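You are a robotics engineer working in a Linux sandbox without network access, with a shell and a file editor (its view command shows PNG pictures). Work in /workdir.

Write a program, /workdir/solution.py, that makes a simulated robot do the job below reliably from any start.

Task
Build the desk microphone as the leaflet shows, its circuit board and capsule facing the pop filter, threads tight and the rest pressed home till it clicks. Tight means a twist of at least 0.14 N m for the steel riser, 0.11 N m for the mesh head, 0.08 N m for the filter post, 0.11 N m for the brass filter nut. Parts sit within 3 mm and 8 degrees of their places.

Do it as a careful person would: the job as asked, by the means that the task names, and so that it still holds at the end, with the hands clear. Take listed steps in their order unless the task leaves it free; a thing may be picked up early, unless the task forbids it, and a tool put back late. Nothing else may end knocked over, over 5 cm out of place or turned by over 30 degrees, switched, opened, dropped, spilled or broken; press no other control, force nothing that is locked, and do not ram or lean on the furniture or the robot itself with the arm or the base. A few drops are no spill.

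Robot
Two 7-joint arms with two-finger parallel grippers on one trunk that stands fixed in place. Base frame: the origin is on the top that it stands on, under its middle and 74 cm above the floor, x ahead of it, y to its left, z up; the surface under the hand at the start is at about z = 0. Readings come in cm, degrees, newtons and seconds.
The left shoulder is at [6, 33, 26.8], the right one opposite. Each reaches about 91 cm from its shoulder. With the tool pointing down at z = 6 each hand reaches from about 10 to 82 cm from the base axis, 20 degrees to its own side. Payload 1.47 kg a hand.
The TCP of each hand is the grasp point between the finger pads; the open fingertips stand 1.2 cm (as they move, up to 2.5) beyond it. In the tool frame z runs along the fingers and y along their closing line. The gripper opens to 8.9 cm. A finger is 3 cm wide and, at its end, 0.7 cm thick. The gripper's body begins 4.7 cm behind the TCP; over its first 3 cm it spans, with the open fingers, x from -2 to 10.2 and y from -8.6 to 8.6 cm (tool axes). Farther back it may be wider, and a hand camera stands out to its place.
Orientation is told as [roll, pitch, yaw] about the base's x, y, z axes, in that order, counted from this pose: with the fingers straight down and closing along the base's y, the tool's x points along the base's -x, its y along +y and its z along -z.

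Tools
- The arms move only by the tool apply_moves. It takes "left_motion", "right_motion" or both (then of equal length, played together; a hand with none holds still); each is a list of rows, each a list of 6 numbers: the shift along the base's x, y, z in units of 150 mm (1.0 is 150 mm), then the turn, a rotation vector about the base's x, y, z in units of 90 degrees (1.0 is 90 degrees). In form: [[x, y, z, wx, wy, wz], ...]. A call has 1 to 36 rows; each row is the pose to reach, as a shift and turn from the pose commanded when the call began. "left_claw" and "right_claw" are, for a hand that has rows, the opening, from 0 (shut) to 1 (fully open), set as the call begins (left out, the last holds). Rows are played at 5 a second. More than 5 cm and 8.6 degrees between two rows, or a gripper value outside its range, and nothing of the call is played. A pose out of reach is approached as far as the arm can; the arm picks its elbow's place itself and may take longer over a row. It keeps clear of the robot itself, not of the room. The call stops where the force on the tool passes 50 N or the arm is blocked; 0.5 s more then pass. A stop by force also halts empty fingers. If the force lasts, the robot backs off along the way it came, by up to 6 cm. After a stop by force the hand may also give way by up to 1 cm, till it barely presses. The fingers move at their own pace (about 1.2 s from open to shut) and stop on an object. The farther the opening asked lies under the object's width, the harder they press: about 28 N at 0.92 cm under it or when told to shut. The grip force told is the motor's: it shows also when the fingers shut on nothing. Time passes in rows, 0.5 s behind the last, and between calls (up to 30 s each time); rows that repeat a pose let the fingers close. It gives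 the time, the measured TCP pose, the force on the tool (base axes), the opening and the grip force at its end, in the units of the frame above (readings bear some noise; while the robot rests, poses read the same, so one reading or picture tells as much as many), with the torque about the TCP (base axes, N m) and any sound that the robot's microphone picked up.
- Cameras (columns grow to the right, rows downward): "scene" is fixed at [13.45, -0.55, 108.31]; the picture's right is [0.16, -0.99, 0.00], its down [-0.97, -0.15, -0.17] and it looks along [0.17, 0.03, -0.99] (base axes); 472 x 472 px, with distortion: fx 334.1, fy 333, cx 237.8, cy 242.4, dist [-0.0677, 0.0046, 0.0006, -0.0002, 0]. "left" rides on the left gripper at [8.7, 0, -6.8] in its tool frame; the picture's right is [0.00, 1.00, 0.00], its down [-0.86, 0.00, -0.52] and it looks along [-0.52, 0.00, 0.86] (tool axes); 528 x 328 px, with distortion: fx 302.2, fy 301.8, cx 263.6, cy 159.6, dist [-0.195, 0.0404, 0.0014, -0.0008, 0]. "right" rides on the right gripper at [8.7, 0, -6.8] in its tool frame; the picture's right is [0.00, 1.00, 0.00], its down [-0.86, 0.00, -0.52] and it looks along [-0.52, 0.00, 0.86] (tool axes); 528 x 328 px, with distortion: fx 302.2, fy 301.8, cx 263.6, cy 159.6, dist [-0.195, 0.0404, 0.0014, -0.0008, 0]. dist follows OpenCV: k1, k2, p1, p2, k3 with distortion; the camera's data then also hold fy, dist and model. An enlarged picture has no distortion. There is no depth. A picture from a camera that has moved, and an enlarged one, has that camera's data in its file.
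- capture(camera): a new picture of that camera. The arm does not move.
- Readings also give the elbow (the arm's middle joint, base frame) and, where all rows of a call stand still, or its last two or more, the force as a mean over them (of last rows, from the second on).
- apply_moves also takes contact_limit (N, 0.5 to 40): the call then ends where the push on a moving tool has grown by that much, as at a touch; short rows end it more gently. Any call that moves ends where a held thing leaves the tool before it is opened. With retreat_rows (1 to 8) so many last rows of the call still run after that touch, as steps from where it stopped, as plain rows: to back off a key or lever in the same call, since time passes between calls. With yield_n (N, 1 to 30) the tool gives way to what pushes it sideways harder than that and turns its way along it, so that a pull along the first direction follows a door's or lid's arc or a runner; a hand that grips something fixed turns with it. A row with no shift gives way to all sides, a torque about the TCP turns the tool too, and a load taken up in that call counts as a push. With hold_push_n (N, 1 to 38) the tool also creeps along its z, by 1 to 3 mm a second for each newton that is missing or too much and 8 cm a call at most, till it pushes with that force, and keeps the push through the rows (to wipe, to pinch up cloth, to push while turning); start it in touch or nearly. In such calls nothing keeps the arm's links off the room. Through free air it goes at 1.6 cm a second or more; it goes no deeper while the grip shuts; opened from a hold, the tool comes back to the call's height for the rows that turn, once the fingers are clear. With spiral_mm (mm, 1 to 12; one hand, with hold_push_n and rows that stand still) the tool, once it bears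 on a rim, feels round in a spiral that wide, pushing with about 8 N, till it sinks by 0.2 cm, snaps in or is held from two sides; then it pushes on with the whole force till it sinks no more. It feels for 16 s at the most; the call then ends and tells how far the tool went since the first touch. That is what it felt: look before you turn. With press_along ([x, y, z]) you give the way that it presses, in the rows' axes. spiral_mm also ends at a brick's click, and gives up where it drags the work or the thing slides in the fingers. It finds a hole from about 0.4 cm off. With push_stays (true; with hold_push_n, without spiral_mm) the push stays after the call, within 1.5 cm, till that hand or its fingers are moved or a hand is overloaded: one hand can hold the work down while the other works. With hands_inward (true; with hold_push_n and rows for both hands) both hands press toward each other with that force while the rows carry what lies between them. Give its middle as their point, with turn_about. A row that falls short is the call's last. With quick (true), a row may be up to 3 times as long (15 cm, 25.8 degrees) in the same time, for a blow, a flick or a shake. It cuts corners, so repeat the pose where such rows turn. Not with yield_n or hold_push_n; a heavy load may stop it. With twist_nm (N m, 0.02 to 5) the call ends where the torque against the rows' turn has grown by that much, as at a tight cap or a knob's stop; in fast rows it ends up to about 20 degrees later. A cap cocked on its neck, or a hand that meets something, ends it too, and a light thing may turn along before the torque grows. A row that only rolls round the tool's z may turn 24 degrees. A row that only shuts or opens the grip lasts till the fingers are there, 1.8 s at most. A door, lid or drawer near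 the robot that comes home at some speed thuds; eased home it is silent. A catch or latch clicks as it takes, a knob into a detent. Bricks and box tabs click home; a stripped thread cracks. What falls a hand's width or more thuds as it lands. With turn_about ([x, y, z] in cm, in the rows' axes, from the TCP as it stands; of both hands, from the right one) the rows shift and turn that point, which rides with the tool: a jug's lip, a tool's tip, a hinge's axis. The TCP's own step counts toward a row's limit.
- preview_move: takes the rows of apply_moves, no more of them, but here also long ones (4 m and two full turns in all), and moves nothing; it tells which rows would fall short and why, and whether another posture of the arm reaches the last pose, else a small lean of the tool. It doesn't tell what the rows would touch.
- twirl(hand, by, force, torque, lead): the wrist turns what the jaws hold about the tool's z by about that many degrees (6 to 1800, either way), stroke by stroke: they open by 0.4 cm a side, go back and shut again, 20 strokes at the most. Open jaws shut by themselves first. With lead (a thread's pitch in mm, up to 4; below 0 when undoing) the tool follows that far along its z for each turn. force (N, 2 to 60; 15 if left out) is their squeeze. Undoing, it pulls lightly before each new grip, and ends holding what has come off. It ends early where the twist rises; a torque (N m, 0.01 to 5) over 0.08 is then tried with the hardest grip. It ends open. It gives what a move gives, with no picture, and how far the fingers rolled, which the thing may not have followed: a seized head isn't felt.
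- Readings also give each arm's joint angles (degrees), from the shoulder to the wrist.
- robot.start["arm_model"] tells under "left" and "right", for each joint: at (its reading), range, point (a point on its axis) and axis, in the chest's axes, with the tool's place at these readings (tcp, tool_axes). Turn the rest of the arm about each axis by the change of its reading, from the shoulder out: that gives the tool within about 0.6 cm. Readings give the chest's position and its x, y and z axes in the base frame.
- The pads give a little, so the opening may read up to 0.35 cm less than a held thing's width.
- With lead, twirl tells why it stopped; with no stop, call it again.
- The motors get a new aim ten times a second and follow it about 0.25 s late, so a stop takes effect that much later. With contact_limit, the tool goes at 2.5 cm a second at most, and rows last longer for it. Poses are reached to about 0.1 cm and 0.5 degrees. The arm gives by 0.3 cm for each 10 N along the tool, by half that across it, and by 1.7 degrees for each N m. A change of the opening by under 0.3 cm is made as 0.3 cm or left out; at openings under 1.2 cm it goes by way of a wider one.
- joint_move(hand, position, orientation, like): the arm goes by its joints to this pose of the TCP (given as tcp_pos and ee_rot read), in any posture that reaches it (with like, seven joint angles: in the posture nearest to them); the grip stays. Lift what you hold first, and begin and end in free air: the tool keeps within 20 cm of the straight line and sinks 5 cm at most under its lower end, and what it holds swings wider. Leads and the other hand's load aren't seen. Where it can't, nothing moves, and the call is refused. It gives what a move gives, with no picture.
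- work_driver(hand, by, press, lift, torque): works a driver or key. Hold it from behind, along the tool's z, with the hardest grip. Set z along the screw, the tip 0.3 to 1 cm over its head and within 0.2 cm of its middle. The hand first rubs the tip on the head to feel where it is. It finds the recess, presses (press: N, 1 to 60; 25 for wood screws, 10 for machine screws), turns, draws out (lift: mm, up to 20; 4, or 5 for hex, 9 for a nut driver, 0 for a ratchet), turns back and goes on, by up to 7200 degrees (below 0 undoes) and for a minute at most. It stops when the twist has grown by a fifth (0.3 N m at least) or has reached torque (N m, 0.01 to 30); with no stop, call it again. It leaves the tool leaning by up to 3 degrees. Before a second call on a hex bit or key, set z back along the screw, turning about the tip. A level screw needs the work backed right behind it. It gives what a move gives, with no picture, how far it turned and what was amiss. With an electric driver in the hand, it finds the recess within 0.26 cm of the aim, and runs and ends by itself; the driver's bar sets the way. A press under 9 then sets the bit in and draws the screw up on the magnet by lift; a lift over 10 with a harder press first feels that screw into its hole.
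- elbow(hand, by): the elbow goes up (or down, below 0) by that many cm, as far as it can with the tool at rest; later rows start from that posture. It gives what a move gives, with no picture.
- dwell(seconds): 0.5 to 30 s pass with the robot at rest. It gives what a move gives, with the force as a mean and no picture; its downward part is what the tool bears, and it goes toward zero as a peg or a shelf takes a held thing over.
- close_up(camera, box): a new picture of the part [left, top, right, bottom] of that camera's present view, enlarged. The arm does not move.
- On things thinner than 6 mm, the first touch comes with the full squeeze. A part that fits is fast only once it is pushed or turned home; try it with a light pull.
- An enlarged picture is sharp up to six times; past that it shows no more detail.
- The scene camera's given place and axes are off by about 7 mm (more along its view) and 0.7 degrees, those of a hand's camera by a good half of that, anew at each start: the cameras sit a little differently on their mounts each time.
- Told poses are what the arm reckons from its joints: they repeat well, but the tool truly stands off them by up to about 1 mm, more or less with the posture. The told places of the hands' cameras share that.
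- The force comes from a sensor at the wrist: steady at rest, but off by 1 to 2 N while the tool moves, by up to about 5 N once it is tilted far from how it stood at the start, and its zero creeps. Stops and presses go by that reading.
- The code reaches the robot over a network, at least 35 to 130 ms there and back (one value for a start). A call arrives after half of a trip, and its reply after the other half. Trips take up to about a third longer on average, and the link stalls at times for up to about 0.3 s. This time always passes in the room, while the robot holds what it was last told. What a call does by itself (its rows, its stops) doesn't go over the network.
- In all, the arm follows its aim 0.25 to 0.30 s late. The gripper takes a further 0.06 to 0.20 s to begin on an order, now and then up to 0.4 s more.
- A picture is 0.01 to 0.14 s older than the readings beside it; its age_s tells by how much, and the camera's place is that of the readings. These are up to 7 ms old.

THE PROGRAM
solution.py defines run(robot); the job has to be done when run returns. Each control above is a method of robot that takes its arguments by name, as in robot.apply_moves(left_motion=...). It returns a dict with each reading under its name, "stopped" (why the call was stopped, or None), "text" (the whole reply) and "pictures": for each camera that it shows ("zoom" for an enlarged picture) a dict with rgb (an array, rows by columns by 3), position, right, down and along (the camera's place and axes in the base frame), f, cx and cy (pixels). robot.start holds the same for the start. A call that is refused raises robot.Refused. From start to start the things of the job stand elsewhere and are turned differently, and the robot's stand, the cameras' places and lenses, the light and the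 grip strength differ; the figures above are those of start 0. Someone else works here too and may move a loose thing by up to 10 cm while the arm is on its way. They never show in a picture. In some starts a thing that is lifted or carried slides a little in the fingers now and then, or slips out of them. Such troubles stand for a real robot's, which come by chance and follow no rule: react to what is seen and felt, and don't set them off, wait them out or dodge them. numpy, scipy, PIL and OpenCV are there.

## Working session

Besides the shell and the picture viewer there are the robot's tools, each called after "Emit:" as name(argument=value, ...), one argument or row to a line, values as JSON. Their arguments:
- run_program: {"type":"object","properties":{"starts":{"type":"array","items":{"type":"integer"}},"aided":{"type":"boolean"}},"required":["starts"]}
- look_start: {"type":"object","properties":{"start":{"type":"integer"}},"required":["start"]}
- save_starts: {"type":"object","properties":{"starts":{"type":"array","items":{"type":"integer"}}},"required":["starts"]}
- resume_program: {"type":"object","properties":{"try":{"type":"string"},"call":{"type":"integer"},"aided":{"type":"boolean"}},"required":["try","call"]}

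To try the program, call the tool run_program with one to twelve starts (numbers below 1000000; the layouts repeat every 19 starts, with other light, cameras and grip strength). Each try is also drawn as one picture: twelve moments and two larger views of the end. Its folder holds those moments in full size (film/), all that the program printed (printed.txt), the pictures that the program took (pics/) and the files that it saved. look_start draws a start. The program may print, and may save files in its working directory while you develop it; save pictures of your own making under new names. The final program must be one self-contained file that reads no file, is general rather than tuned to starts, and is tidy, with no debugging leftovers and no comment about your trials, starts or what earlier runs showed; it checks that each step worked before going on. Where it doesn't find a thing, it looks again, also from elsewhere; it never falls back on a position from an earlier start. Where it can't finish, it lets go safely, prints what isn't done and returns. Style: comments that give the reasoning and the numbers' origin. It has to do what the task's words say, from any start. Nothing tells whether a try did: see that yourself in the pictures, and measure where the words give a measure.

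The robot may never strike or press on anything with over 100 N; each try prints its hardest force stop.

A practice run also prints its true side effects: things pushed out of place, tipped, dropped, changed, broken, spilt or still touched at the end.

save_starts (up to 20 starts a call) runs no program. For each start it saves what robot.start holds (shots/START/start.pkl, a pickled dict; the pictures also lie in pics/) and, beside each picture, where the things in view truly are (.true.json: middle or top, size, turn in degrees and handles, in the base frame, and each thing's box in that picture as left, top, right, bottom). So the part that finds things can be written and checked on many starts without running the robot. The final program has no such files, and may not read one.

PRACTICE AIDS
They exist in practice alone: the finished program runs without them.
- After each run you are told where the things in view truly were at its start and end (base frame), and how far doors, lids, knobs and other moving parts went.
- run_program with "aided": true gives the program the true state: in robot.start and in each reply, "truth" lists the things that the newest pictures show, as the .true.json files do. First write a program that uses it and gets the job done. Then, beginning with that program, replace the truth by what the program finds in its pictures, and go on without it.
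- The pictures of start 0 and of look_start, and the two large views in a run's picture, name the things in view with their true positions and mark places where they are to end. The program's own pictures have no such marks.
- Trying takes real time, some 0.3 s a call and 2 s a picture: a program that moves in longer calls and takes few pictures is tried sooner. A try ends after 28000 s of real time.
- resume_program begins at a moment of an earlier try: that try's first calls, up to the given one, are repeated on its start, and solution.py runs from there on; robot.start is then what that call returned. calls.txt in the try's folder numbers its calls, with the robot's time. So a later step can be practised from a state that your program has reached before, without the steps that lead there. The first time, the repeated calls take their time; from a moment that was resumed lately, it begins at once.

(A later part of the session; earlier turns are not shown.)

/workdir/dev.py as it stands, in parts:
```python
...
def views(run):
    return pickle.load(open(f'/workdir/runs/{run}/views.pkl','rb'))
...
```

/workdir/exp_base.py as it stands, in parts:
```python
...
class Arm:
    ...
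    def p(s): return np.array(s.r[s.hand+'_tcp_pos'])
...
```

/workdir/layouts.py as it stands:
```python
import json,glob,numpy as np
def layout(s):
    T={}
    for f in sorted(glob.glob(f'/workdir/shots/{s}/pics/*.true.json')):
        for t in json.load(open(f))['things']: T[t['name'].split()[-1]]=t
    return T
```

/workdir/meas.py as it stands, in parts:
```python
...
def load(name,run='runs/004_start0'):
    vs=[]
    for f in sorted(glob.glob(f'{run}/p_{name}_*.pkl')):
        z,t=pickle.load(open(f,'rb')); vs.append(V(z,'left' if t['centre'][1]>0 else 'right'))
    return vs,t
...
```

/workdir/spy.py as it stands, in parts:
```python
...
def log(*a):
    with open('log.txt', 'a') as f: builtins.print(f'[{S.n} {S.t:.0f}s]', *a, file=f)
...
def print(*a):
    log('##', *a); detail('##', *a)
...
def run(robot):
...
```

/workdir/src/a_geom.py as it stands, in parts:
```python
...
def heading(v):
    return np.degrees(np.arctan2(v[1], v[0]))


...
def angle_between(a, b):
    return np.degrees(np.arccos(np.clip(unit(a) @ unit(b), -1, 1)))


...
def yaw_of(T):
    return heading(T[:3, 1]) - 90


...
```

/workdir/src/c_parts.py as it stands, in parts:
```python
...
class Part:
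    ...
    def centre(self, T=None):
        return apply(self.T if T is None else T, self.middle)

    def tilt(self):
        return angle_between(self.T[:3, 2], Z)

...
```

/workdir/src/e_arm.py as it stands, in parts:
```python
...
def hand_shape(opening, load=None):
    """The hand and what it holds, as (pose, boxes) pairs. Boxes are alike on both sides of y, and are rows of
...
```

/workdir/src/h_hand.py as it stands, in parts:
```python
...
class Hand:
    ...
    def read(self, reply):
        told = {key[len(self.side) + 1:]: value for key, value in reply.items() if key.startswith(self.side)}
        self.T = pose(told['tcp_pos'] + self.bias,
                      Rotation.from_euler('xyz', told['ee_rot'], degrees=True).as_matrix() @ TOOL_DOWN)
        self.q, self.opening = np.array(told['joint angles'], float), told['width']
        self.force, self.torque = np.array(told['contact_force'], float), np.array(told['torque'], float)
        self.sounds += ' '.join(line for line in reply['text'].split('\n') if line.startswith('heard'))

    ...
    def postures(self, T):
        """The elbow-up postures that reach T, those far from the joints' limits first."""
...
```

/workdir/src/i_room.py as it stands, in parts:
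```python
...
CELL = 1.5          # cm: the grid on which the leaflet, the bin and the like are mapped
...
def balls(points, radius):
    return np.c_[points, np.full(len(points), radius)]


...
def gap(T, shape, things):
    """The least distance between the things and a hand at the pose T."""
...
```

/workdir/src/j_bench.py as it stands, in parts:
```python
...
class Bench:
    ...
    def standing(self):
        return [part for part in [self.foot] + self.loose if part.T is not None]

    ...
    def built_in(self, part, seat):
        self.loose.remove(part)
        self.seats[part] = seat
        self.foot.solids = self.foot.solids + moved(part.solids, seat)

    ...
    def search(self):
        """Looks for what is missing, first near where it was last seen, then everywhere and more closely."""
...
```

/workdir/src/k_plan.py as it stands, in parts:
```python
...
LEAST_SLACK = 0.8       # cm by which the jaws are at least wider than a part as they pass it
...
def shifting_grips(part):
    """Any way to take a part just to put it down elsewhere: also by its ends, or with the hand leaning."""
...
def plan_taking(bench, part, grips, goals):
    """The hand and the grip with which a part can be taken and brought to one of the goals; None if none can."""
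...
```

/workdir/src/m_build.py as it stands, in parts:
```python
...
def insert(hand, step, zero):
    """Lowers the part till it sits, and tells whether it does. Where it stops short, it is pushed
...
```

```bash
cd /workdir && grep -v -E "identify|confirm|foot 0|held|target|calib" runs/033_start3/log.txt | cut -c1-190 | tail -32; echo; sed -n '/\[817 /,$p' runs/033_start9/detail.txt | grep -E "preview|##" | cut -c1-330 | head; grep -B2 -A2 REFUSED runs/033_start9/detail.txt | cut -c1-200 | head -8
```

```text
[135 244s] ## Setback: the mount has been moved.
[138 249s] TAKE mount left next_grips at [33.7 35.1  3.9] yaw -180 lean 0 w 4.60/6.40
[147 271s]    taken w 4.56 [ 0.11 -0.01  0.06] tilt 0.0/0
[157 285s]    inserted True in 3 calls; z -0.06 [ 0.03 -0.02  0.06] tilt 0.2/0
[165 295s] ## mount snap True
[168 299s]    BUILT mount [ 0.13 -0.05 -0.36] tilt 0.0/0
[168 299s] TAKE frame right next_grips at [20.5 -3.8  3. ] yaw -116 lean 24 w 3.90/5.70
[180 323s]    taken w 3.91 [ 0.01 -0.08  0.06] tilt 89.9/90
[188 344s]    put down ['[-0.2  0.1  0. ] tilt 0.0/0 yaw 0.0[20. 15.  3.]']
[188 344s] TAKE frame right next_grips at [20.  15.   5.2] yaw -176 lean 0 w 3.20/5.00
[199 363s]    taken w 3.19 [-0.06  0.03 -0.02] tilt 0.4/0 yaw -0.1
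[214 386s]    inserted True in 7 calls; z -0.05 [0.18 0.01 0.07] tilt 0.4/0 yaw 0.2
[221 395s] ## frame snap True
[224 399s]    BUILT frame [-0.1   0.03 -0.35] tilt 0.1/0 yaw -0.0
[224 399s] TAKE post right shifting_grips at [45.3 -9.3 11.8] yaw -150 lean 0 w 1.30/3.10
[235 418s]    taken w 1.37 [-0.05 -0.14  0.02] tilt 0.0/0
[243 437s]    put down ['[-0.2 -0.1  0. ] tilt 0.0/0[20. 18.  7.]']
[243 437s] TAKE nut left shifting_grips at [ 29.1 -10.7   2.6] yaw -240 lean 0 w 2.08/3.88
[255 462s]    taken w 2.07 [ 0.15  0.03 -0.  ] tilt 0.1/0
[263 478s]    put down ['[0.1 0.1 0. ] tilt 0.0/0[ 20. -12.   1.]']
[263 478s] TAKE filter right shifting_grips at [ 39.5 -19.1   5.7] yaw -156 lean 0 w 0.60/2.40
[275 501s]    taken w 0.55 [-0.05 -0.13  0.07] tilt 0.4/0 yaw -0.3
[283 519s]    put down ['[-0.2   0.1  -0.04] tilt 0.0/0 yaw 0.6[ 32. -15.   4.]']
[283 519s] TAKE sleeve left shifting_grips at [40.8 40.4  4.3] yaw -30 lean 0 w 4.08/5.88
[295 546s]    taken w 4.08 [0.22 0.03 0.01] tilt 0.6/0
[304 571s]    put down ['[-0.1 -0.1  0. ] tilt 0.0/0[38. 45.  3.]']
[304 571s] TAKE deck right shifting_grips at [53.6 -4.5  2.6] yaw -190 lean 0 w 3.98/5.78
[316 594s]    taken w 3.95 [-0.12  0.02 -0.04] tilt 0.3/0
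[324 610s]    put down ['[-0.2  0.   0. ] tilt 0.0/0[ 47. -12.   1.]']
[324 610s] ## Not done: there is no way to take the board.
[326 617s] FINAL riser [ 0.  0. -0.] t0; mount [0. 0. 0.] t0; frame [0. 0. 0.] t0 y0; board [15.4 17.9 -9.8] t0 y-7; sleeve [11.1 42.1 -9.3] t0; deck [ 10.1 -15.7 -13.9] t0; capsule [ -0.1 -
[326 617s] END real 716 s cpu 70 s 69 views

[821 1375s] preview left hand would fall short: row 16 (row 16: the arm would meet the robot's body; short by 1.1 cm and 0.0 degrees; another posture of the arm reaches the last pose)
[821 1375s] ## Setback: the left arm can't take the deck that way.
[844 1428s] preview left hand would fall short: row 17 (row 17: the arm would meet the other arm; short by 0.0 cm and 7.0 degrees; another posture of the arm reaches the last pose)
[844 1428s] ## Setback: the left arm can't take the ring that way.
[846 1434s] preview left hand would fall short: row 14, 18, 19 (row 14: the arm would meet the robot's body; short by 0.9 cm and 0.0 degrees; another posture of the arm reaches the last pose)
[846 1434s] ## Setback: the left arm can't take the ring that way.
[856 1451s] preview left hand would fall short: row 6, 7, 8 (row 6: the arm would meet the other arm; short by 0.2 cm and 14.0 degrees; another posture of the arm reaches the last pose)
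[905 1559s] ## Not done: there is no way to take the deck.
[106 220s] search j l 0 {} [52.15 41.97 37.71] [   0.2   31.2 -179.8] F [-0.1  0.3  0.3] tz -0.02 w 8.88 | None None None 
[110 226s] park j l 0 {} [-13.5   60.78  40.81] [  0.1  -0.2 -55. ] F [ 0.  -0.1  0.3] tz -0.01 w 8.88 | None None None 
[111 226s] joint_move REFUSED it found no way there; nothing moved
[111 226s] ## Setback: a move of the right arm was refused (it found no way there; nothing moved).
[112 227s] park j r 0 {} [-13.52 -60.86  40.82] [ 0.  0. 55.] F [ 0.1  0.1 -0.3] tz -0.01 w 8.88 | None None None 
```

```bash
cd /workdir; python3 -c "
from layouts import layout
import numpy as np
print({n:(np.round(t['centre'][:2],0).tolist(),round(t['yaw'])) for n,t in layout(9).items()})"
```

```text
  File "<string>", line 4, in <module>
    print({n:(np.round(t['centre'][:2],0).tolist(),round(t['yaw'])) for n,t in layout(9).items()})
                                                         ~^^^^^^^
KeyError: 'yaw'
```

```bash
cd /workdir && cat > state.py <<'E'
# rebuild the program's belief at call n of a run, for planner tests
from plansim import *
def state(run,n):
    s=int(run.split('start')[1])%19; b=fake(s); d=[d for d in views(run) if d['n']<=n][-1]
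    for P in [b.foot]+list(b.loose):
        if P.name in d['seats']: b.built_in(P,d['seats'][P.name])
        else: P.T=d['poses'][P.name]
    C=b.clutter; C.filled=f=np.load(f'runs/{run}/clutter.npy'); C.balls=balls(C.cells[f&~binary_erosion(f,border_value=1)],0.8*CELL)
    return b
def why(b,part,grips):
    for hand in b.hands:
        things=b.things(hand,[part])
        for g in grips(part):
            room=gap(g.T,hand_shape(g.width+LEAST_SLACK),things)
            print(hand.side,g.T[:3,3].round(1),'yaw %.0f lean %.0f room %.1f'%(yaw_of(g.T),angle_between(g.T[:3,2],-Z),room),len(hand.postures(g.T)))
E
cat > /tmp/t.py <<'E'
from state import *
b=state('033_start3',230); print({p.name:(p.centre().round(0).tolist(),round(p.tilt()),round(heading(p.T[:3,0]))) for p in b.standing()})
part=[p for p in b.loose if p.name=='board'][0]
why(b,part,next_grips); print(plan_taking(b,part,next_grips,seat_goals) is not None, len(shifting_grips(part)))
b=state('033_start9',820); print({p.name:(p.centre().round(0).tolist(),round(p.tilt()),round(heading(p.T[:3,0]))) for p in b.standing()})
E
OMP_NUM_THREADS=1 timeout 500 python3 -c "import sys; sys.path.insert(0,'.'); exec(open('/tmp/t.py').read())"; grep -E "board" runs/033_start3/log.txt | cut -c1-200 | head; sed -n '/\[817 /,$p' runs/033_start9/log.txt | grep -E "TAKE|##|put d" | cut -c1-140
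```

```text
{'foot': ([36.0, 3.0, 1.0], 0, 10), 'board': ([47.0, 22.0, 2.0], 0, 4), 'sleeve': ([41.0, 40.0, 2.0], 0, 0), 'deck': ([54.0, -4.0, 1.0], 0, 0), 'capsule': ([40.0, -28.0, 1.0], 99, -11), 'ring': ([9.0, -5.0, 0.0], 0, 0), 'head': ([62.0, -4.0, 2.0], 90, 28), 'post': ([45.0, -9.0, 7.0], 0, 0), 'filter': ([39.0, -19.0, 4.0], 0, 114), 'nut': ([29.0, -11.0, 1.0], 0, 0)}
left [46.7 21.9  2.7] yaw -86 lean 0 room 0.1 1
left [46.7 21.9  2.7] yaw -266 lean 0 room 0.1 1
right [46.7 21.9  2.7] yaw -86 lean 0 room 0.1 1
right [46.7 21.9  2.7] yaw -266 lean 0 room 0.1 1
False 10
{'foot': ([17.0, -13.0, 1.0], 0, -12), 'sleeve': ([45.0, 40.0, 2.0], 0, 0), 'deck': ([12.0, -25.0, 1.0], 0, 0), 'capsule': ([44.0, -32.0, 1.0], 99, 51), 'ring': ([22.0, -27.0, 0.0], 0, 0), 'head': ([28.0, -47.0, 2.0], 90, -44), 'post': ([42.0, -25.0, 7.0], 0, 0), 'filter': ([24.0, -35.0, 4.0], 0, -74), 'nut': ([30.0, -18.0, 1.0], 0, 0)}
[15 16s]    identify [47. 22.] board 1.11 [ 0.13 -0.06 -0.  ] tilt 0.0/0 yaw 1.1
[324 610s] ## Not done: there is no way to take the board.
[326 617s] FINAL riser [ 0.  0. -0.] t0; mount [0. 0. 0.] t0; frame [0. 0. 0.] t0 y0; board [15.4 17.9 -9.8] t0 y-7; sleeve [11.1 42.1 -9.3] t0; deck [ 10.1 -15.7 -13.9] t0; capsule [ -0.1 -29.7 -17.1
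[817 1368s] TAKE deck left shifting_grips at [ 11.9 -25.    2.9] yaw -140 lean 20 w 3.98/5.08
[821 1375s] ## Setback: the left arm can't take the deck that way.
[821 1375s] TAKE filter right shifting_grips at [ 23.9 -35.    5.7] yaw -164 lean 20 w 0.60/2.40
[840 1414s]    put down ['[ 0.    0.1  -0.04] tilt 0.1/0 yaw -0.3[38. -3.  4.]']
[840 1414s] TAKE ring left shifting_grips at [ 21.7 -27.    2.9] yaw -260 lean 20 w 4.18/5.98
[844 1428s] ## Setback: the left arm can't take the ring that way.
[844 1428s] TAKE ring left shifting_grips at [ 21.9 -26.9   2.9] yaw -230 lean 20 w 4.18/5.98
[846 1434s] ## Setback: the left arm can't take the ring that way.
[846 1434s] TAKE ring left shifting_grips at [ 21.4 -27.    2.9] yaw 70 lean 20 w 4.18/5.98
[865 1472s]    put down ['[-0.1  0.1  0. ] tilt 0.0/0[23.  9.  0.]']
[865 1472s] TAKE nut left shifting_grips at [ 30.4 -18.1   2.6] yaw -240 lean 0 w 2.08/3.88
[884 1512s]    put down ['[-0.1  0.1  0. ] tilt 0.0/0[41.  9.  1.]']
[884 1512s] TAKE post right shifting_grips at [ 42.1 -24.8  11.8] yaw -170 lean 0 w 1.30/3.10
[905 1559s]    put down ['[0.1 0.2 0. ] tilt 0.0/0[32. 24.  7.]']
[905 1559s] ## Not done: there is no way to take the deck.
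```

```bash
cd /workdir && n=$(grep "deck snap" runs/033_start6/log.txt | sed 's/\[\([0-9]*\) .*/\1/'); grep -B12 -A3 "deck snap" runs/033_start6/log.txt | cut -c1-200; grep -B32 -A6 "deck snap" runs/033_start6/detail.txt | cut -c1-210; grep -h FINAL runs/033_start{0,4,6,7,10,11}/log.txt | cut -c1-520
```

```text
[710 1129s] TAKE deck left shifting_grips at [ 24.5 -16.    2.9] yaw 20 lean 20 w 3.98/5.78
[717 1143s]    confirm deck True 7 1.29 [-0.03 -0.09  0.  ] tilt 0.0/0
[720 1151s]    taken w 3.94 [-0.   -0.09 -0.03] tilt 0.0/0
[728 1168s]    put down ['[0. 0. 0.] tilt 0.0/0[20. -9.  1.]']
[728 1168s] TAKE deck left next_grips at [20.  -9.   3.3] yaw -250 lean 0 w 3.28/5.08
[736 1178s]    confirm deck True 7 1.42 [-0.05  0.1  -0.  ] tilt 0.0/0
[739 1185s]    taken w 3.26 [ 0.    0.05 -0.02] tilt 0.1/0
[742 1192s]    foot 0.54 [-0.12 -0.11  0.19] tilt 0.2/0 yaw -0.0
[743 1192s]    held 0.58 [-0.02 -0.09 -0.06] tilt 0.3/0 -> [-0.06 -0.1   0.06] tilt 0.8/0
[744 1192s]    target 0.37 [-0.16 -0.1   0.32]
[749 1200s]    inserted True in 3 calls; z 0.20 [-0.05 -0.15  0.  ] tilt 0.6/1
[765 1220s]    MOVES sleeve [19.8, 9.5, 11.7] -> [19.6, 9.8, 11.8] tilt 1 build_in/press
[765 1220s] ## deck snap False
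[768 1224s]    BUILT deck [ 0.13 -0.16 -0.45] tilt 0.2/0
[768 1224s] TAKE capsule right next_grips at [ 37.3 -20.5   3. ] yaw -267 lean 35 w 2.74/4.54
[774 1235s]    identify [-0. -0.] None
[726 1165s] put_down a l 3 {} [19.62 -8.99  2.9 ] [ -0.1 -20.1   0. ] F [-0.5 -0.1 -0.8] tz 0.0 w 3.94 | [20.0, -9.0, 1.4] -73.0 0 
[727 1166s] let_go a l 1 {'left_claw': 0.62} [19.62 -8.99  2.89] [ -0.1 -20.1   0. ] F [-0.4 -0.2 -0.2] tz 0.01 w 5.58 | [20.0, -9.0, 1.4] -73.0 0 
[728 1168s] let_go a l 5 {} [19.59 -8.9   6.92] [ -0.1 -20.1   0. ] F [-0.4 -0.3 -0.6] tz 0.0 w 5.58 | [20.0, -9.0, 1.4] -73.0 0 
[729 1171s] withdraw a l 11 {} [22.06 -8.93 36.01] [ 0.3 -0.1 -0.4] F [-0.4 -0.3 -0.6] tz 0.0 w 5.58 | [20.0, -9.0, 1.4] -73.0 0 
[730 1172s] take a l 1 {'left_claw': 1.0} [22.05 -8.93 36.  ] [ 0.3 -0.1 -0.4] F [-0.5 -0.4 -0.6] tz -0.01 w 8.84 | [20.0, -9.0, 1.4] -73.0 0 
[731 1175s] take j l 0 {} [22.03 -8.98 36.02] [  0.    0.1 110.2] F [-0.5 -0.3 -0.4] tz -0.01 w 8.84 | [20.0, -9.0, 1.4] -73.0 0 
[734 1178s] take a l 11 {'left_claw': 0.57} [19.97 -8.97 10.29] [  0.    0.  110.1] F [-0.3  0.  -0.6] tz 0.0 w 5.03 | [20.0, -9.0, 1.4] -73.0 0 
[737 1180s] take a l 2 {} [19.98 -8.85 10.21] [  0.4  -0.2 109.6] F [-0.5 -0.3 -0.5] tz -0.01 w 5.03 | [20.0, -9.0, 1.4] -73.0 0 
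[738 1184s] take a l 14 {'contact_limit': 5} [19.91 -8.98  3.34] [  0.   -0.1 110.1] F [-0.4 -0.1 -0.3] tz -0.01 w 5.03 | [20.0, -9.0, 1.4] -73.0 0 
[739 1185s] take a l 1 {'left_claw': 0.0} [19.91 -9.    3.36] [  0.    0.  110.1] F [-0.4 -0.1 -0.2] tz -0.01 w 3.26 | [19.9, -9.0, 1.4] -73.0 0 
[741 1192s] carry a l 28 {} [19.93  9.67 22.33] [ -0.3   0.  -30.1] F [-0.6 -0.2 -1.2] tz -0.01 w 3.26 | [19.9, 9.7, 20.3] 147.0 0 
[745 1194s] aim a l 6 {} [19.82  9.58 18.14] [ -0.2  -1.  -29.7] F [-0.5 -0.1 -1.1] tz -0.01 w 3.26 | [19.8, 9.6, 16.2] 147.0 1 
[746 1195s] build_in d l 0 {'seconds': 0.6} [19.82  9.57 18.16] [ -0.2  -1.  -29.7] F [-0.4 -0.2 -1.1] tz -0.01 w 3.26 | [19.8, 9.6, 16.2] 147.0 1 
[747 1197s] insert a l 10 {'contact_limit': 3} [19.91  9.5  17.59] [ -0.2  -1.  -29.7] F [-0.8  0.   0. ] tz 0.0 w 3.26 | [19.9, 9.5, 15.6] 147.0 1 stopped in row 6 (left hand): the force on the tool changed by
[748 1199s] insert a l 6 {'hold_push_n': 5} [19.93  9.47 17.58] [ -0.2  -1.2 -29.7] F [-0.7  0.3  3.4] tz 0.0 w 3.26 | [20.0, 9.5, 15.6] 147.0 1 
[749 1200s] insert a l 3 {} [19.93  9.47 17.58] [ -0.2  -1.2 -29.7] F [-0.8  0.   3.3] tz 0.0 w 3.26 | [20.0, 9.5, 15.6] 147.0 1 
[750 1202s] press a l 3 {} [19.92  9.45 17.56] [ -0.2  -1.4 -29.6] F [-0.6  0.7  6.8] tz 0.0 w 3.26 | [20.0, 9.4, 15.6] 147.0 1 
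[751 1203s] press a l 3 {} [19.96  9.42 17.5 ] [ -0.2  -1.4 -29.6] F [-0.5  1.1  7.6] tz 0.01 w 3.26 | [20.0, 9.4, 15.5] 147.0 4 
[752 1204s] press a l 3 {} [19.97  9.45 17.47] [ -0.3  -1.4 -29.7] F [-1.7  1.  10.3] tz 0.01 w 3.26 | [20.0, 9.4, 15.5] 147.0 6 
[753 1205s] press a l 3 {} [19.92  9.46 17.45] [ -0.4  -1.4 -29.7] F [-2.4  1.7 12.9] tz 0.0 w 3.26 | [19.9, 9.4, 15.5] 147.0 6 
[754 1206s] press a l 3 {} [19.94  9.43 17.45] [ -0.4  -1.5 -29.6] F [-2.6  1.9 14.6] tz 0.0 w 3.26 | [19.9, 9.4, 15.5] 147.0 7 
[755 1208s] press a l 3 {} [19.86  9.45 17.44] [ -0.5  -1.6 -29.6] F [-3.1  2.1 18.3] tz 0.0 w 3.26 | [19.9, 9.4, 15.5] 147.0 7 
[756 1209s] press a l 3 {} [19.82  9.44 17.44] [ -0.5  -1.7 -29.6] F [-0.7  2.  20. ] tz 0.0 w 3.26 | [19.8, 9.4, 15.5] 147.0 8 
[757 1210s] press a l 3 {} [19.84  9.46 17.43] [ -0.6  -1.6 -29.6] F [-2.4  1.3 21.7] tz 0.0 w 3.26 | [19.8, 9.4, 15.5] 147.0 7 
[758 1211s] press a l 3 {} [19.83  9.44 17.41] [ -0.7  -1.8 -29.6] F [-1.9  1.9 25. ] tz 0.01 w 3.26 | [19.8, 9.4, 15.5] 147.0 7 
[759 1212s] press a l 3 {} [19.84  9.46 17.32] [ -0.8  -1.9 -29.6] F [-1.6  0.7 25.1] tz 0.03 w 3.26 | [19.8, 9.4, 15.5] 147.0 7 
[760 1214s] press a l 3 {} [19.82  9.45 17.3 ] [ -0.8  -2.1 -29.6] F [-0.6  1.6 27.8] tz 0.02 w 3.26 | [19.8, 9.4, 15.5] 147.0 7 
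[761 1215s] press a l 3 {} [19.82  9.43 17.29] [ -0.7  -2.1 -29.6] F [-0.8  3.  30.1] tz 0.01 w 3.26 | [19.8, 9.4, 15.5] 147.0 7 
[762 1216s] press a l 3 {} [19.84  9.44 17.28] [ -0.8  -2.3 -29.6] F [-2.3  3.2 33.8] tz 0.02 w 3.26 | [19.9, 9.4, 15.5] 147.0 7 
[763 1217s] press a l 3 {} [19.83  9.45 17.28] [ -0.9  -2.7 -29.6] F [-0.9  1.  33.8] tz -0.03 w 3.26 | [19.9, 9.4, 15.5] 147.0 7 
[764 1219s] press a l 3 {} [19.84  9.46 17.28] [ -1.   -2.8 -29.6] F [-2.6  1.1 37.7] tz 0.01 w 3.26 | [19.9, 9.4, 15.5] 147.0 7 
[765 1220s] press a l 3 {} [19.53  9.95 17.36] [ -0.7  -1.6 -29.7] F [ 2.8 -6.8  1.4] tz -0.01 w 3.26 | [19.5, 9.9, 15.5] 146.0 3 
[765 1220s] ## deck snap False
[766 1221s] build_in a l 3 {} [19.61  9.76 17.3 ] [ -0.6  -1.5 -29.7] F [ 2.8 -6.  -0.2] tz -0.01 w 3.26 | [19.6, 9.7, 15.5] 146.0 3 
[767 1223s] let_go a l 1 {'left_claw': 0.48} [19.62  9.69 17.3 ] [ -0.6  -1.5 -29.7] F [-0.7  0.  -0.6] tz -0.01 w 4.28 | [19.7, 9.6, 15.4] 144.0 0 
[768 1224s] let_go a l 4 {} [19.44 10.07 20.44] [ -0.4  -0.9 -29.7] F [-0.5 -0.2 -0.7] tz -0.01 w 4.28 | [19.7, 9.6, 15.4] 144.0 0 
[769 1227s] withdraw a l 7 {} [22.04 10.06 36.05] [  0.1   0.1 -29.7] F [-0.4 -0.2 -0.4] tz -0.01 w 4.28 | [37.4, -19.2, 0.7] -87.0 99 
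[770 1232s] park j l 0 {} [-13.53  60.79  40.82] [ -0.2  -0.1 -54.9] F [-0.4 -0.1 -0.7] tz -0.01 w 4.28 | [37.4, -19.2, 0.7] -87.0 99 
[771 1235s] take j r 0 {} [ 37.33 -20.43  36.04] [-0.1  0.1 92.8] F [ 0.8  0.3 -0.4] tz 0.0 w 8.87 | [37.4, -19.2, 0.7] -87.0 99 
[1840 2703s] FINAL riser [ 0. -0. -0.] t0; mount [ 0. -0.  0.] t0; frame [ 0. -0.  0.] t0 y0; board [ 0. -0.  0.] t0 y-1; sleeve [ 0. -0.  0.] t0; deck [ 0. -0.  0.] t0; capsule [ 0. -0.  0.] t0 y-1; ring [0.  0.1 0. ] t0; head [ 0. -0. -0.] t0; post [ 0. -0.  0.] t0; filter [ 0.1 -0.   0.1] t0 y-1; nut [ 0. -0.  0.] t0
[1891 3014s] FINAL riser [-0.1  0.  -0. ] t0; mount [-0.1  0.   0. ] t0; frame [-0.1  0.   0. ] t0 y0; board [-0.   0.1  0. ] t0 y-1; sleeve [-0.   0.1  0. ] t0; deck [-0.1  0.   0. ] t0; capsule [-0.1  0.   0. ] t0 y-1; ring [-0.1  0.   0. ] t0; head [-0.1  0.  -0. ] t0; post [-0.1 -0.   0. ] t0; filter [-0.6  0.1  0.1] t0 y-10; nut [-0.1 -0.   0. ] t0
[1982 3000s] FINAL riser [ 0. -0. -0.] t0; mount [ 0. -0.  0.] t0; frame [ 0. -0.  0.] t0 y1; board [0.1 0.1 0. ] t0 y0; sleeve [ 0. -0.  0.] t0; deck [ 0. -0.  0.] t0; capsule [ 0. -0.  0.] t0 y0; ring [-0.   0.1  0. ] t0; head [ 0. -0. -0.] t0; post [ 0.  -0.1  0. ] t0; filter [ 0.1 -0.   0.1] t0 y-1; nut [ 0.  -0.1  0. ] t0
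[1801 2730s] FINAL riser [-0.1  0.  -0. ] t0; mount [-0.1  0.   0. ] t0; frame [-0.1  0.   0. ] t0 y1; board [-0.1  0.   0. ] t0 y1; sleeve [-0.1  0.   0. ] t0; deck [-0.1  0.   0. ] t0; capsule [-0.1  0.   0. ] t0 y2; ring [-0.1  0.   0. ] t0; head [-0.1  0.  -0. ] t0; post [-0.1  0.   0. ] t0; filter [-0.7  0.1  0.1] t0 y-11; nut [-0.1  0.   0. ] t0
[1946 2830s] FINAL riser [-0.1 -0.1 -0. ] t0; mount [-0.1 -0.1  0. ] t0; frame [-0.1 -0.1  0. ] t0 y0; board [-0.1 -0.1  0. ] t0 y0; sleeve [ 0. -0.  0.] t0; deck [-0.1 -0.1  0. ] t0; capsule [-0.1 -0.1  0. ] t0 y0; ring [ 0. -0.  0.] t0; head [-0.1 -0.1 -0. ] t0; post [-0.  0. -0.] t0; filter [-0.8  0.1  0.1] t0 y-13; nut [-0.  0. -0.] t0
[2019 2921s] FINAL riser [ 0. -0. -0.] t0; mount [ 0. -0.  0.] t0; frame [ 0. -0.  0.] t0 y0; board [ 0. -0.  0.] t0 y1; sleeve [ 0. -0.  0.] t0; deck [ 0. -0.  0.] t0; capsule [ 0. -0.  0.] t0 y-1; ring [ 0. -0.  0.] t0; head [ 0. -0. -0.] t0; post [ 0.1 -0.1 -0. ] t0; filter [-1.   0.2  0.1] t0 y-17; nut [ 0.1 -0.1 -0. ] t0
```

```bash
cd /workdir && cat > stats.py <<'E'
import re,sys,glob,collections,numpy as np
D=collections.defaultdict(list)
for f in sorted(sum([glob.glob(f'runs/{r}_*/log.txt') for r in sys.argv[1:]],[])):
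    part=None
    for l in open(f):
        m=re.search(r'TAKE (\w+)',l)
        if m: part=m[1]
        m=re.search(r'inserted (\w+) in (\d+) calls; z (\S+)',l)
        if m: D[part,'ins'].append(f"{m[3]}/{m[2]}"+('' if m[1]=='True' else '!'))
        for k in ('foot','held','target'):
            m=re.search(rf'   {k} (\d\.\d+)',l)
            if m: D[part,k].append(float(m[1]))
for p in 'riser mount frame board sleeve deck capsule ring head post filter nut'.split():
    print(p,' '.join(D[p,'ins']),'|',' '.join(f"{k} {min(D[p,k]):.2f}-{np.median(D[p,k]):.2f}" for k in ('foot','held','target') if D[p,k]))
E
python3 stats.py 033; grep -h -E "filter_error|nut (True|False)" runs/033_start{4,7,10,11}/log.txt | cut -c1-100; grep -B3 -A60 "square_filter a" runs/033_start7/detail.txt | grep -E "draw_up|regrip" | head -24 | cut -c1-150
```

```text
riser -0.33/3 -0.12/3 -0.14/3 -0.17/7 -0.36/3 -0.11/7 -0.10/7 -0.00/3 -0.11/3 -0.06/3 -0.11/3 | foot 0.39-0.48 held 0.54-0.59 target 0.50-0.60
mount -0.09/3 0.06/3 0.01/7 -0.06/3 -0.06/3 -0.05/3 0.01/7 -0.02/3 0.01/3 -0.00/3 | foot 0.44-0.55 held 0.55-0.64 target 0.38-0.56
frame -0.02/7 0.01/3 0.00/3 -0.05/7 -0.05/7 0.01/3 -0.04/3 0.06/3 0.01/7 0.04/7 | foot 0.50-0.55 held 0.54-0.57 target 0.39-0.45
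board -0.04/3 -0.01/3 0.03/10 -0.01/3 -0.06/3 -0.05/3 -0.03/3 -0.02/3 -0.03/6 | foot 0.50-0.58 held 0.40-0.44 target 0.43-0.49
sleeve -0.14/3 -0.06/3 -0.00/3 -0.09/4 -0.06/3 -0.13/3 -0.05/3 -0.06/3 -0.08/3 | foot 0.42-0.48 held 0.64-0.70 target 0.33-0.39
deck -0.18/3 -0.00/3 -0.04/3 -0.14/3 -0.03/3 -0.07/3 0.20/3 -0.04/3 | foot 0.47-0.53 held 0.54-0.58 target 0.28-0.38
capsule -0.00/7 0.03/3 0.02/3 0.06/3 0.02/7 0.03/7 0.09/7 0.01/3 | foot 0.49-0.53 held 0.33-0.40 target 0.37-0.46
ring -0.01/4 0.04/6 -0.03/6 0.24/3 -0.05/6 0.13/3 -0.04/10 0.19/3 | foot 0.51-0.55 held 0.62-0.73 target 0.44-0.49
head -0.14/3 0.00/3 -0.05/3 -0.06/3 -0.03/3 0.04/3 -0.06/3 0.02/3 | foot 0.47-0.54 held 0.40-0.47 target 0.42-0.52
post 0.24/3 -0.07/3 -0.07/3 -0.10/3 -0.08/3 -0.03/3 -0.02/3 -0.04/3 | foot 0.53-0.62 held 0.44-0.50 target 0.46-0.55
filter 0.00/3 0.06/3 0.15/3 0.17/3 0.06/3 0.10/3 0.13/3 | foot 0.50-0.53 held 0.50-0.56 target 0.22-0.31
nut -0.03/3 -0.21/3 -0.02/3 -0.06/3 -0.11/7 0.00/3 | foot 0.27-0.45 held 0.44-0.52 target 0.32-0.38
[1634 2613s]    confirm nut True 1 1.39 [ 0.01  0.02 -0.  ] tilt 0.0/0
[1857 2966s]    filter_error -9.6 (-9.0, 0)
[1865 2976s]    filter_error -1.0 (-1.0, 0)
[1884 3003s] ## nut True turned 2452 twist 0.04
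[1889 3007s]    filter_error -11.5 (-10.0, 0)
[1528 2316s]    confirm nut True 1 1.37 [ 0.09 -0.12 -0.  ] tilt 0.0/0
[1767 2682s]    filter_error -9.1 (-9.0, 0)
[1775 2693s]    filter_error -0.7 (0.0, 0)
[1794 2719s] ## nut True turned 2519 twist 0.05
[1799 2723s]    filter_error -11.4 (-11.0, 0)
[1708 2472s]    confirm nut True 1 1.37 [-0.02 -0.13  0.  ] tilt 0.0/0
[1912 2785s]    filter_error -14.6 (-13.0, 0)
[1920 2796s]    filter_error -0.3 (0.0, 0)
[1939 2820s] ## nut True turned 2365 twist 0.04
[1944 2823s]    filter_error -10.8 (-13.0, 0)
[1681 2445s]    confirm nut True 1 1.40 [0.01 0.15 0.  ] tilt 0.0/0
[1982 2872s]    filter_error -15.1 (-17.0, 0)
[1990 2882s]    filter_error -0.7 (-1.0, 0)
[2012 2911s] ## nut True turned 2473 twist 0.06
[2017 2914s]    filter_error -15.0 (-17.0, 0)
[1760 2675s] draw_up a r 3 {} [35.91 17.78 18.03] [  0.    0.2 -93.8] F [-0.1  0.2 -1. ] tz 0.05 w 2.03 | [35.9, 17.7, 15.6] -82.0 0 
[1761 2676s] draw_up a r 3 {} [35.92 17.76 18.02] [   0.     0.2 -102.3] F [-0.2 -0.1 -1. ] tz -0.04 w 1.95 | [35.9, 17.7, 15.6] -82.0 0 
[1778 2698s] regrip a r 6 {} [35.9  17.74 18.02] [  0.2   0.  -86.4] F [-0.3 -0.4 -0.8] tz 0.01 w 2.96 | [35.9, 17.7, 15.6] -74.0 0 
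[1779 2700s] regrip a r 1 {'right_claw': 0.0} [35.89 17.74 18.03] [  0.2   0.  -86.4] F [-0.5 -0.3 -0.4] tz 0.0 w 2.03 | [35.9, 17.7, 15.6] -74.0 0 
[1780 2701s] draw_up a r 3 {} [35.89 17.72 18.02] [  0.1   0.  -94.3] F [-0.6 -0.8 -0.3] tz -0.02 w 1.95 | [35.9, 17.7, 15.6] -74.0 0 
[1781 2702s] draw_up a r 3 {} [35.89 17.74 18.02] [   0.     0.  -101.9] F [-0.1 -0.4 -0.7] tz 0.1 w 1.92 | [35.9, 17.7, 15.6] -80.0 0 
[1782 2703s] draw_up a r 3 {} [35.9  17.73 18.02] [   0.     0.  -109.8] F [-0.1 -0.2 -0.6] tz 0.23 w 1.95 | [35.9, 17.7, 15.6] -85.0 0 
[1783 2704s] draw_up a r 3 {} [35.9  17.74 18.01] [   0.    -0.1 -117.9] F [-0.3 -0.5 -0.6] tz 0.21 w 2.03 | [35.9, 17.7, 15.6] -85.0 0 
[1784 2706s] draw_up a r 3 {} [35.9  17.73 18.01] [   0.    -0.1 -125.7] F [-0.4 -0.2 -0.6] tz 0.14 w 2.08 | [35.9, 17.7, 15.6] -86.0 0 
[1785 2707s] draw_up a r 3 {} [35.9  17.73 18.  ] [   0.    -0.1 -133.9] F [ 0.2 -0.6 -0.8] tz 0.1 w 2.08 | [35.9, 17.7, 15.6] -86.0 0 
[1786 2708s] draw_up a r 3 {} [35.91 17.73 18.  ] [   0.    -0.1 -142.2] F [-0.5 -0.5 -0.7] tz 0.02 w 2.03 | [35.9, 17.7, 15.6] -86.0 0 
[1787 2710s] regrip a r 1 {'right_claw': 0.35} [35.91 17.73 17.99] [   0.    -0.1 -142.2] F [-0.2 -0.6 -0.6] tz 0.01 w 3.04 | [35.9, 17.7, 15.6] -86.0
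[1788 2712s] regrip a r 6 {} [35.91 17.74 18.02] [  0.2   0.  -86. ] F [-0.5 -0.3 -0.5] tz 0.02 w 3.04 | [35.9, 17.7, 15.6] -86.0 0 
[1789 2713s] regrip a r 1 {'right_claw': 0.0} [35.89 17.74 18.03] [  0.1   0.  -86. ] F [-1.2 -0.4 -0.5] tz 0.01 w 2.08 | [35.9, 17.7, 15.6] -86.0 0 
[1790 2715s] draw_up a r 3 {} [35.89 17.73 18.02] [  0.1   0.  -94.3] F [-0.9 -0.6 -0.2] tz 0.05 w 2.08 | [35.9, 17.7, 15.6] -86.0 0 
[1791 2716s] draw_up a r 3 {} [35.89 17.74 18.02] [   0.     0.  -102.1] F [ 0.2  0.1 -1. ] tz -0.03 w 2.0 | [35.9, 17.7, 15.6] -86.0 0 
[1792 2717s] draw_up a r 3 {} [35.9  17.74 18.01] [  -0.1   -0.1 -110.1] F [-0.3 -0.3 -0.7] tz 0.18 w 1.95 | [35.9, 17.7, 15.6] -86.0 0 
[1793 2718s] draw_up a r 3 {} [35.91 17.74 18.01] [   0.    -0.1 -118.1] F [-0.2 -0.4 -0.6] tz 0.21 w 2.03 | [35.9, 17.7, 15.6] -86.0 0 
```

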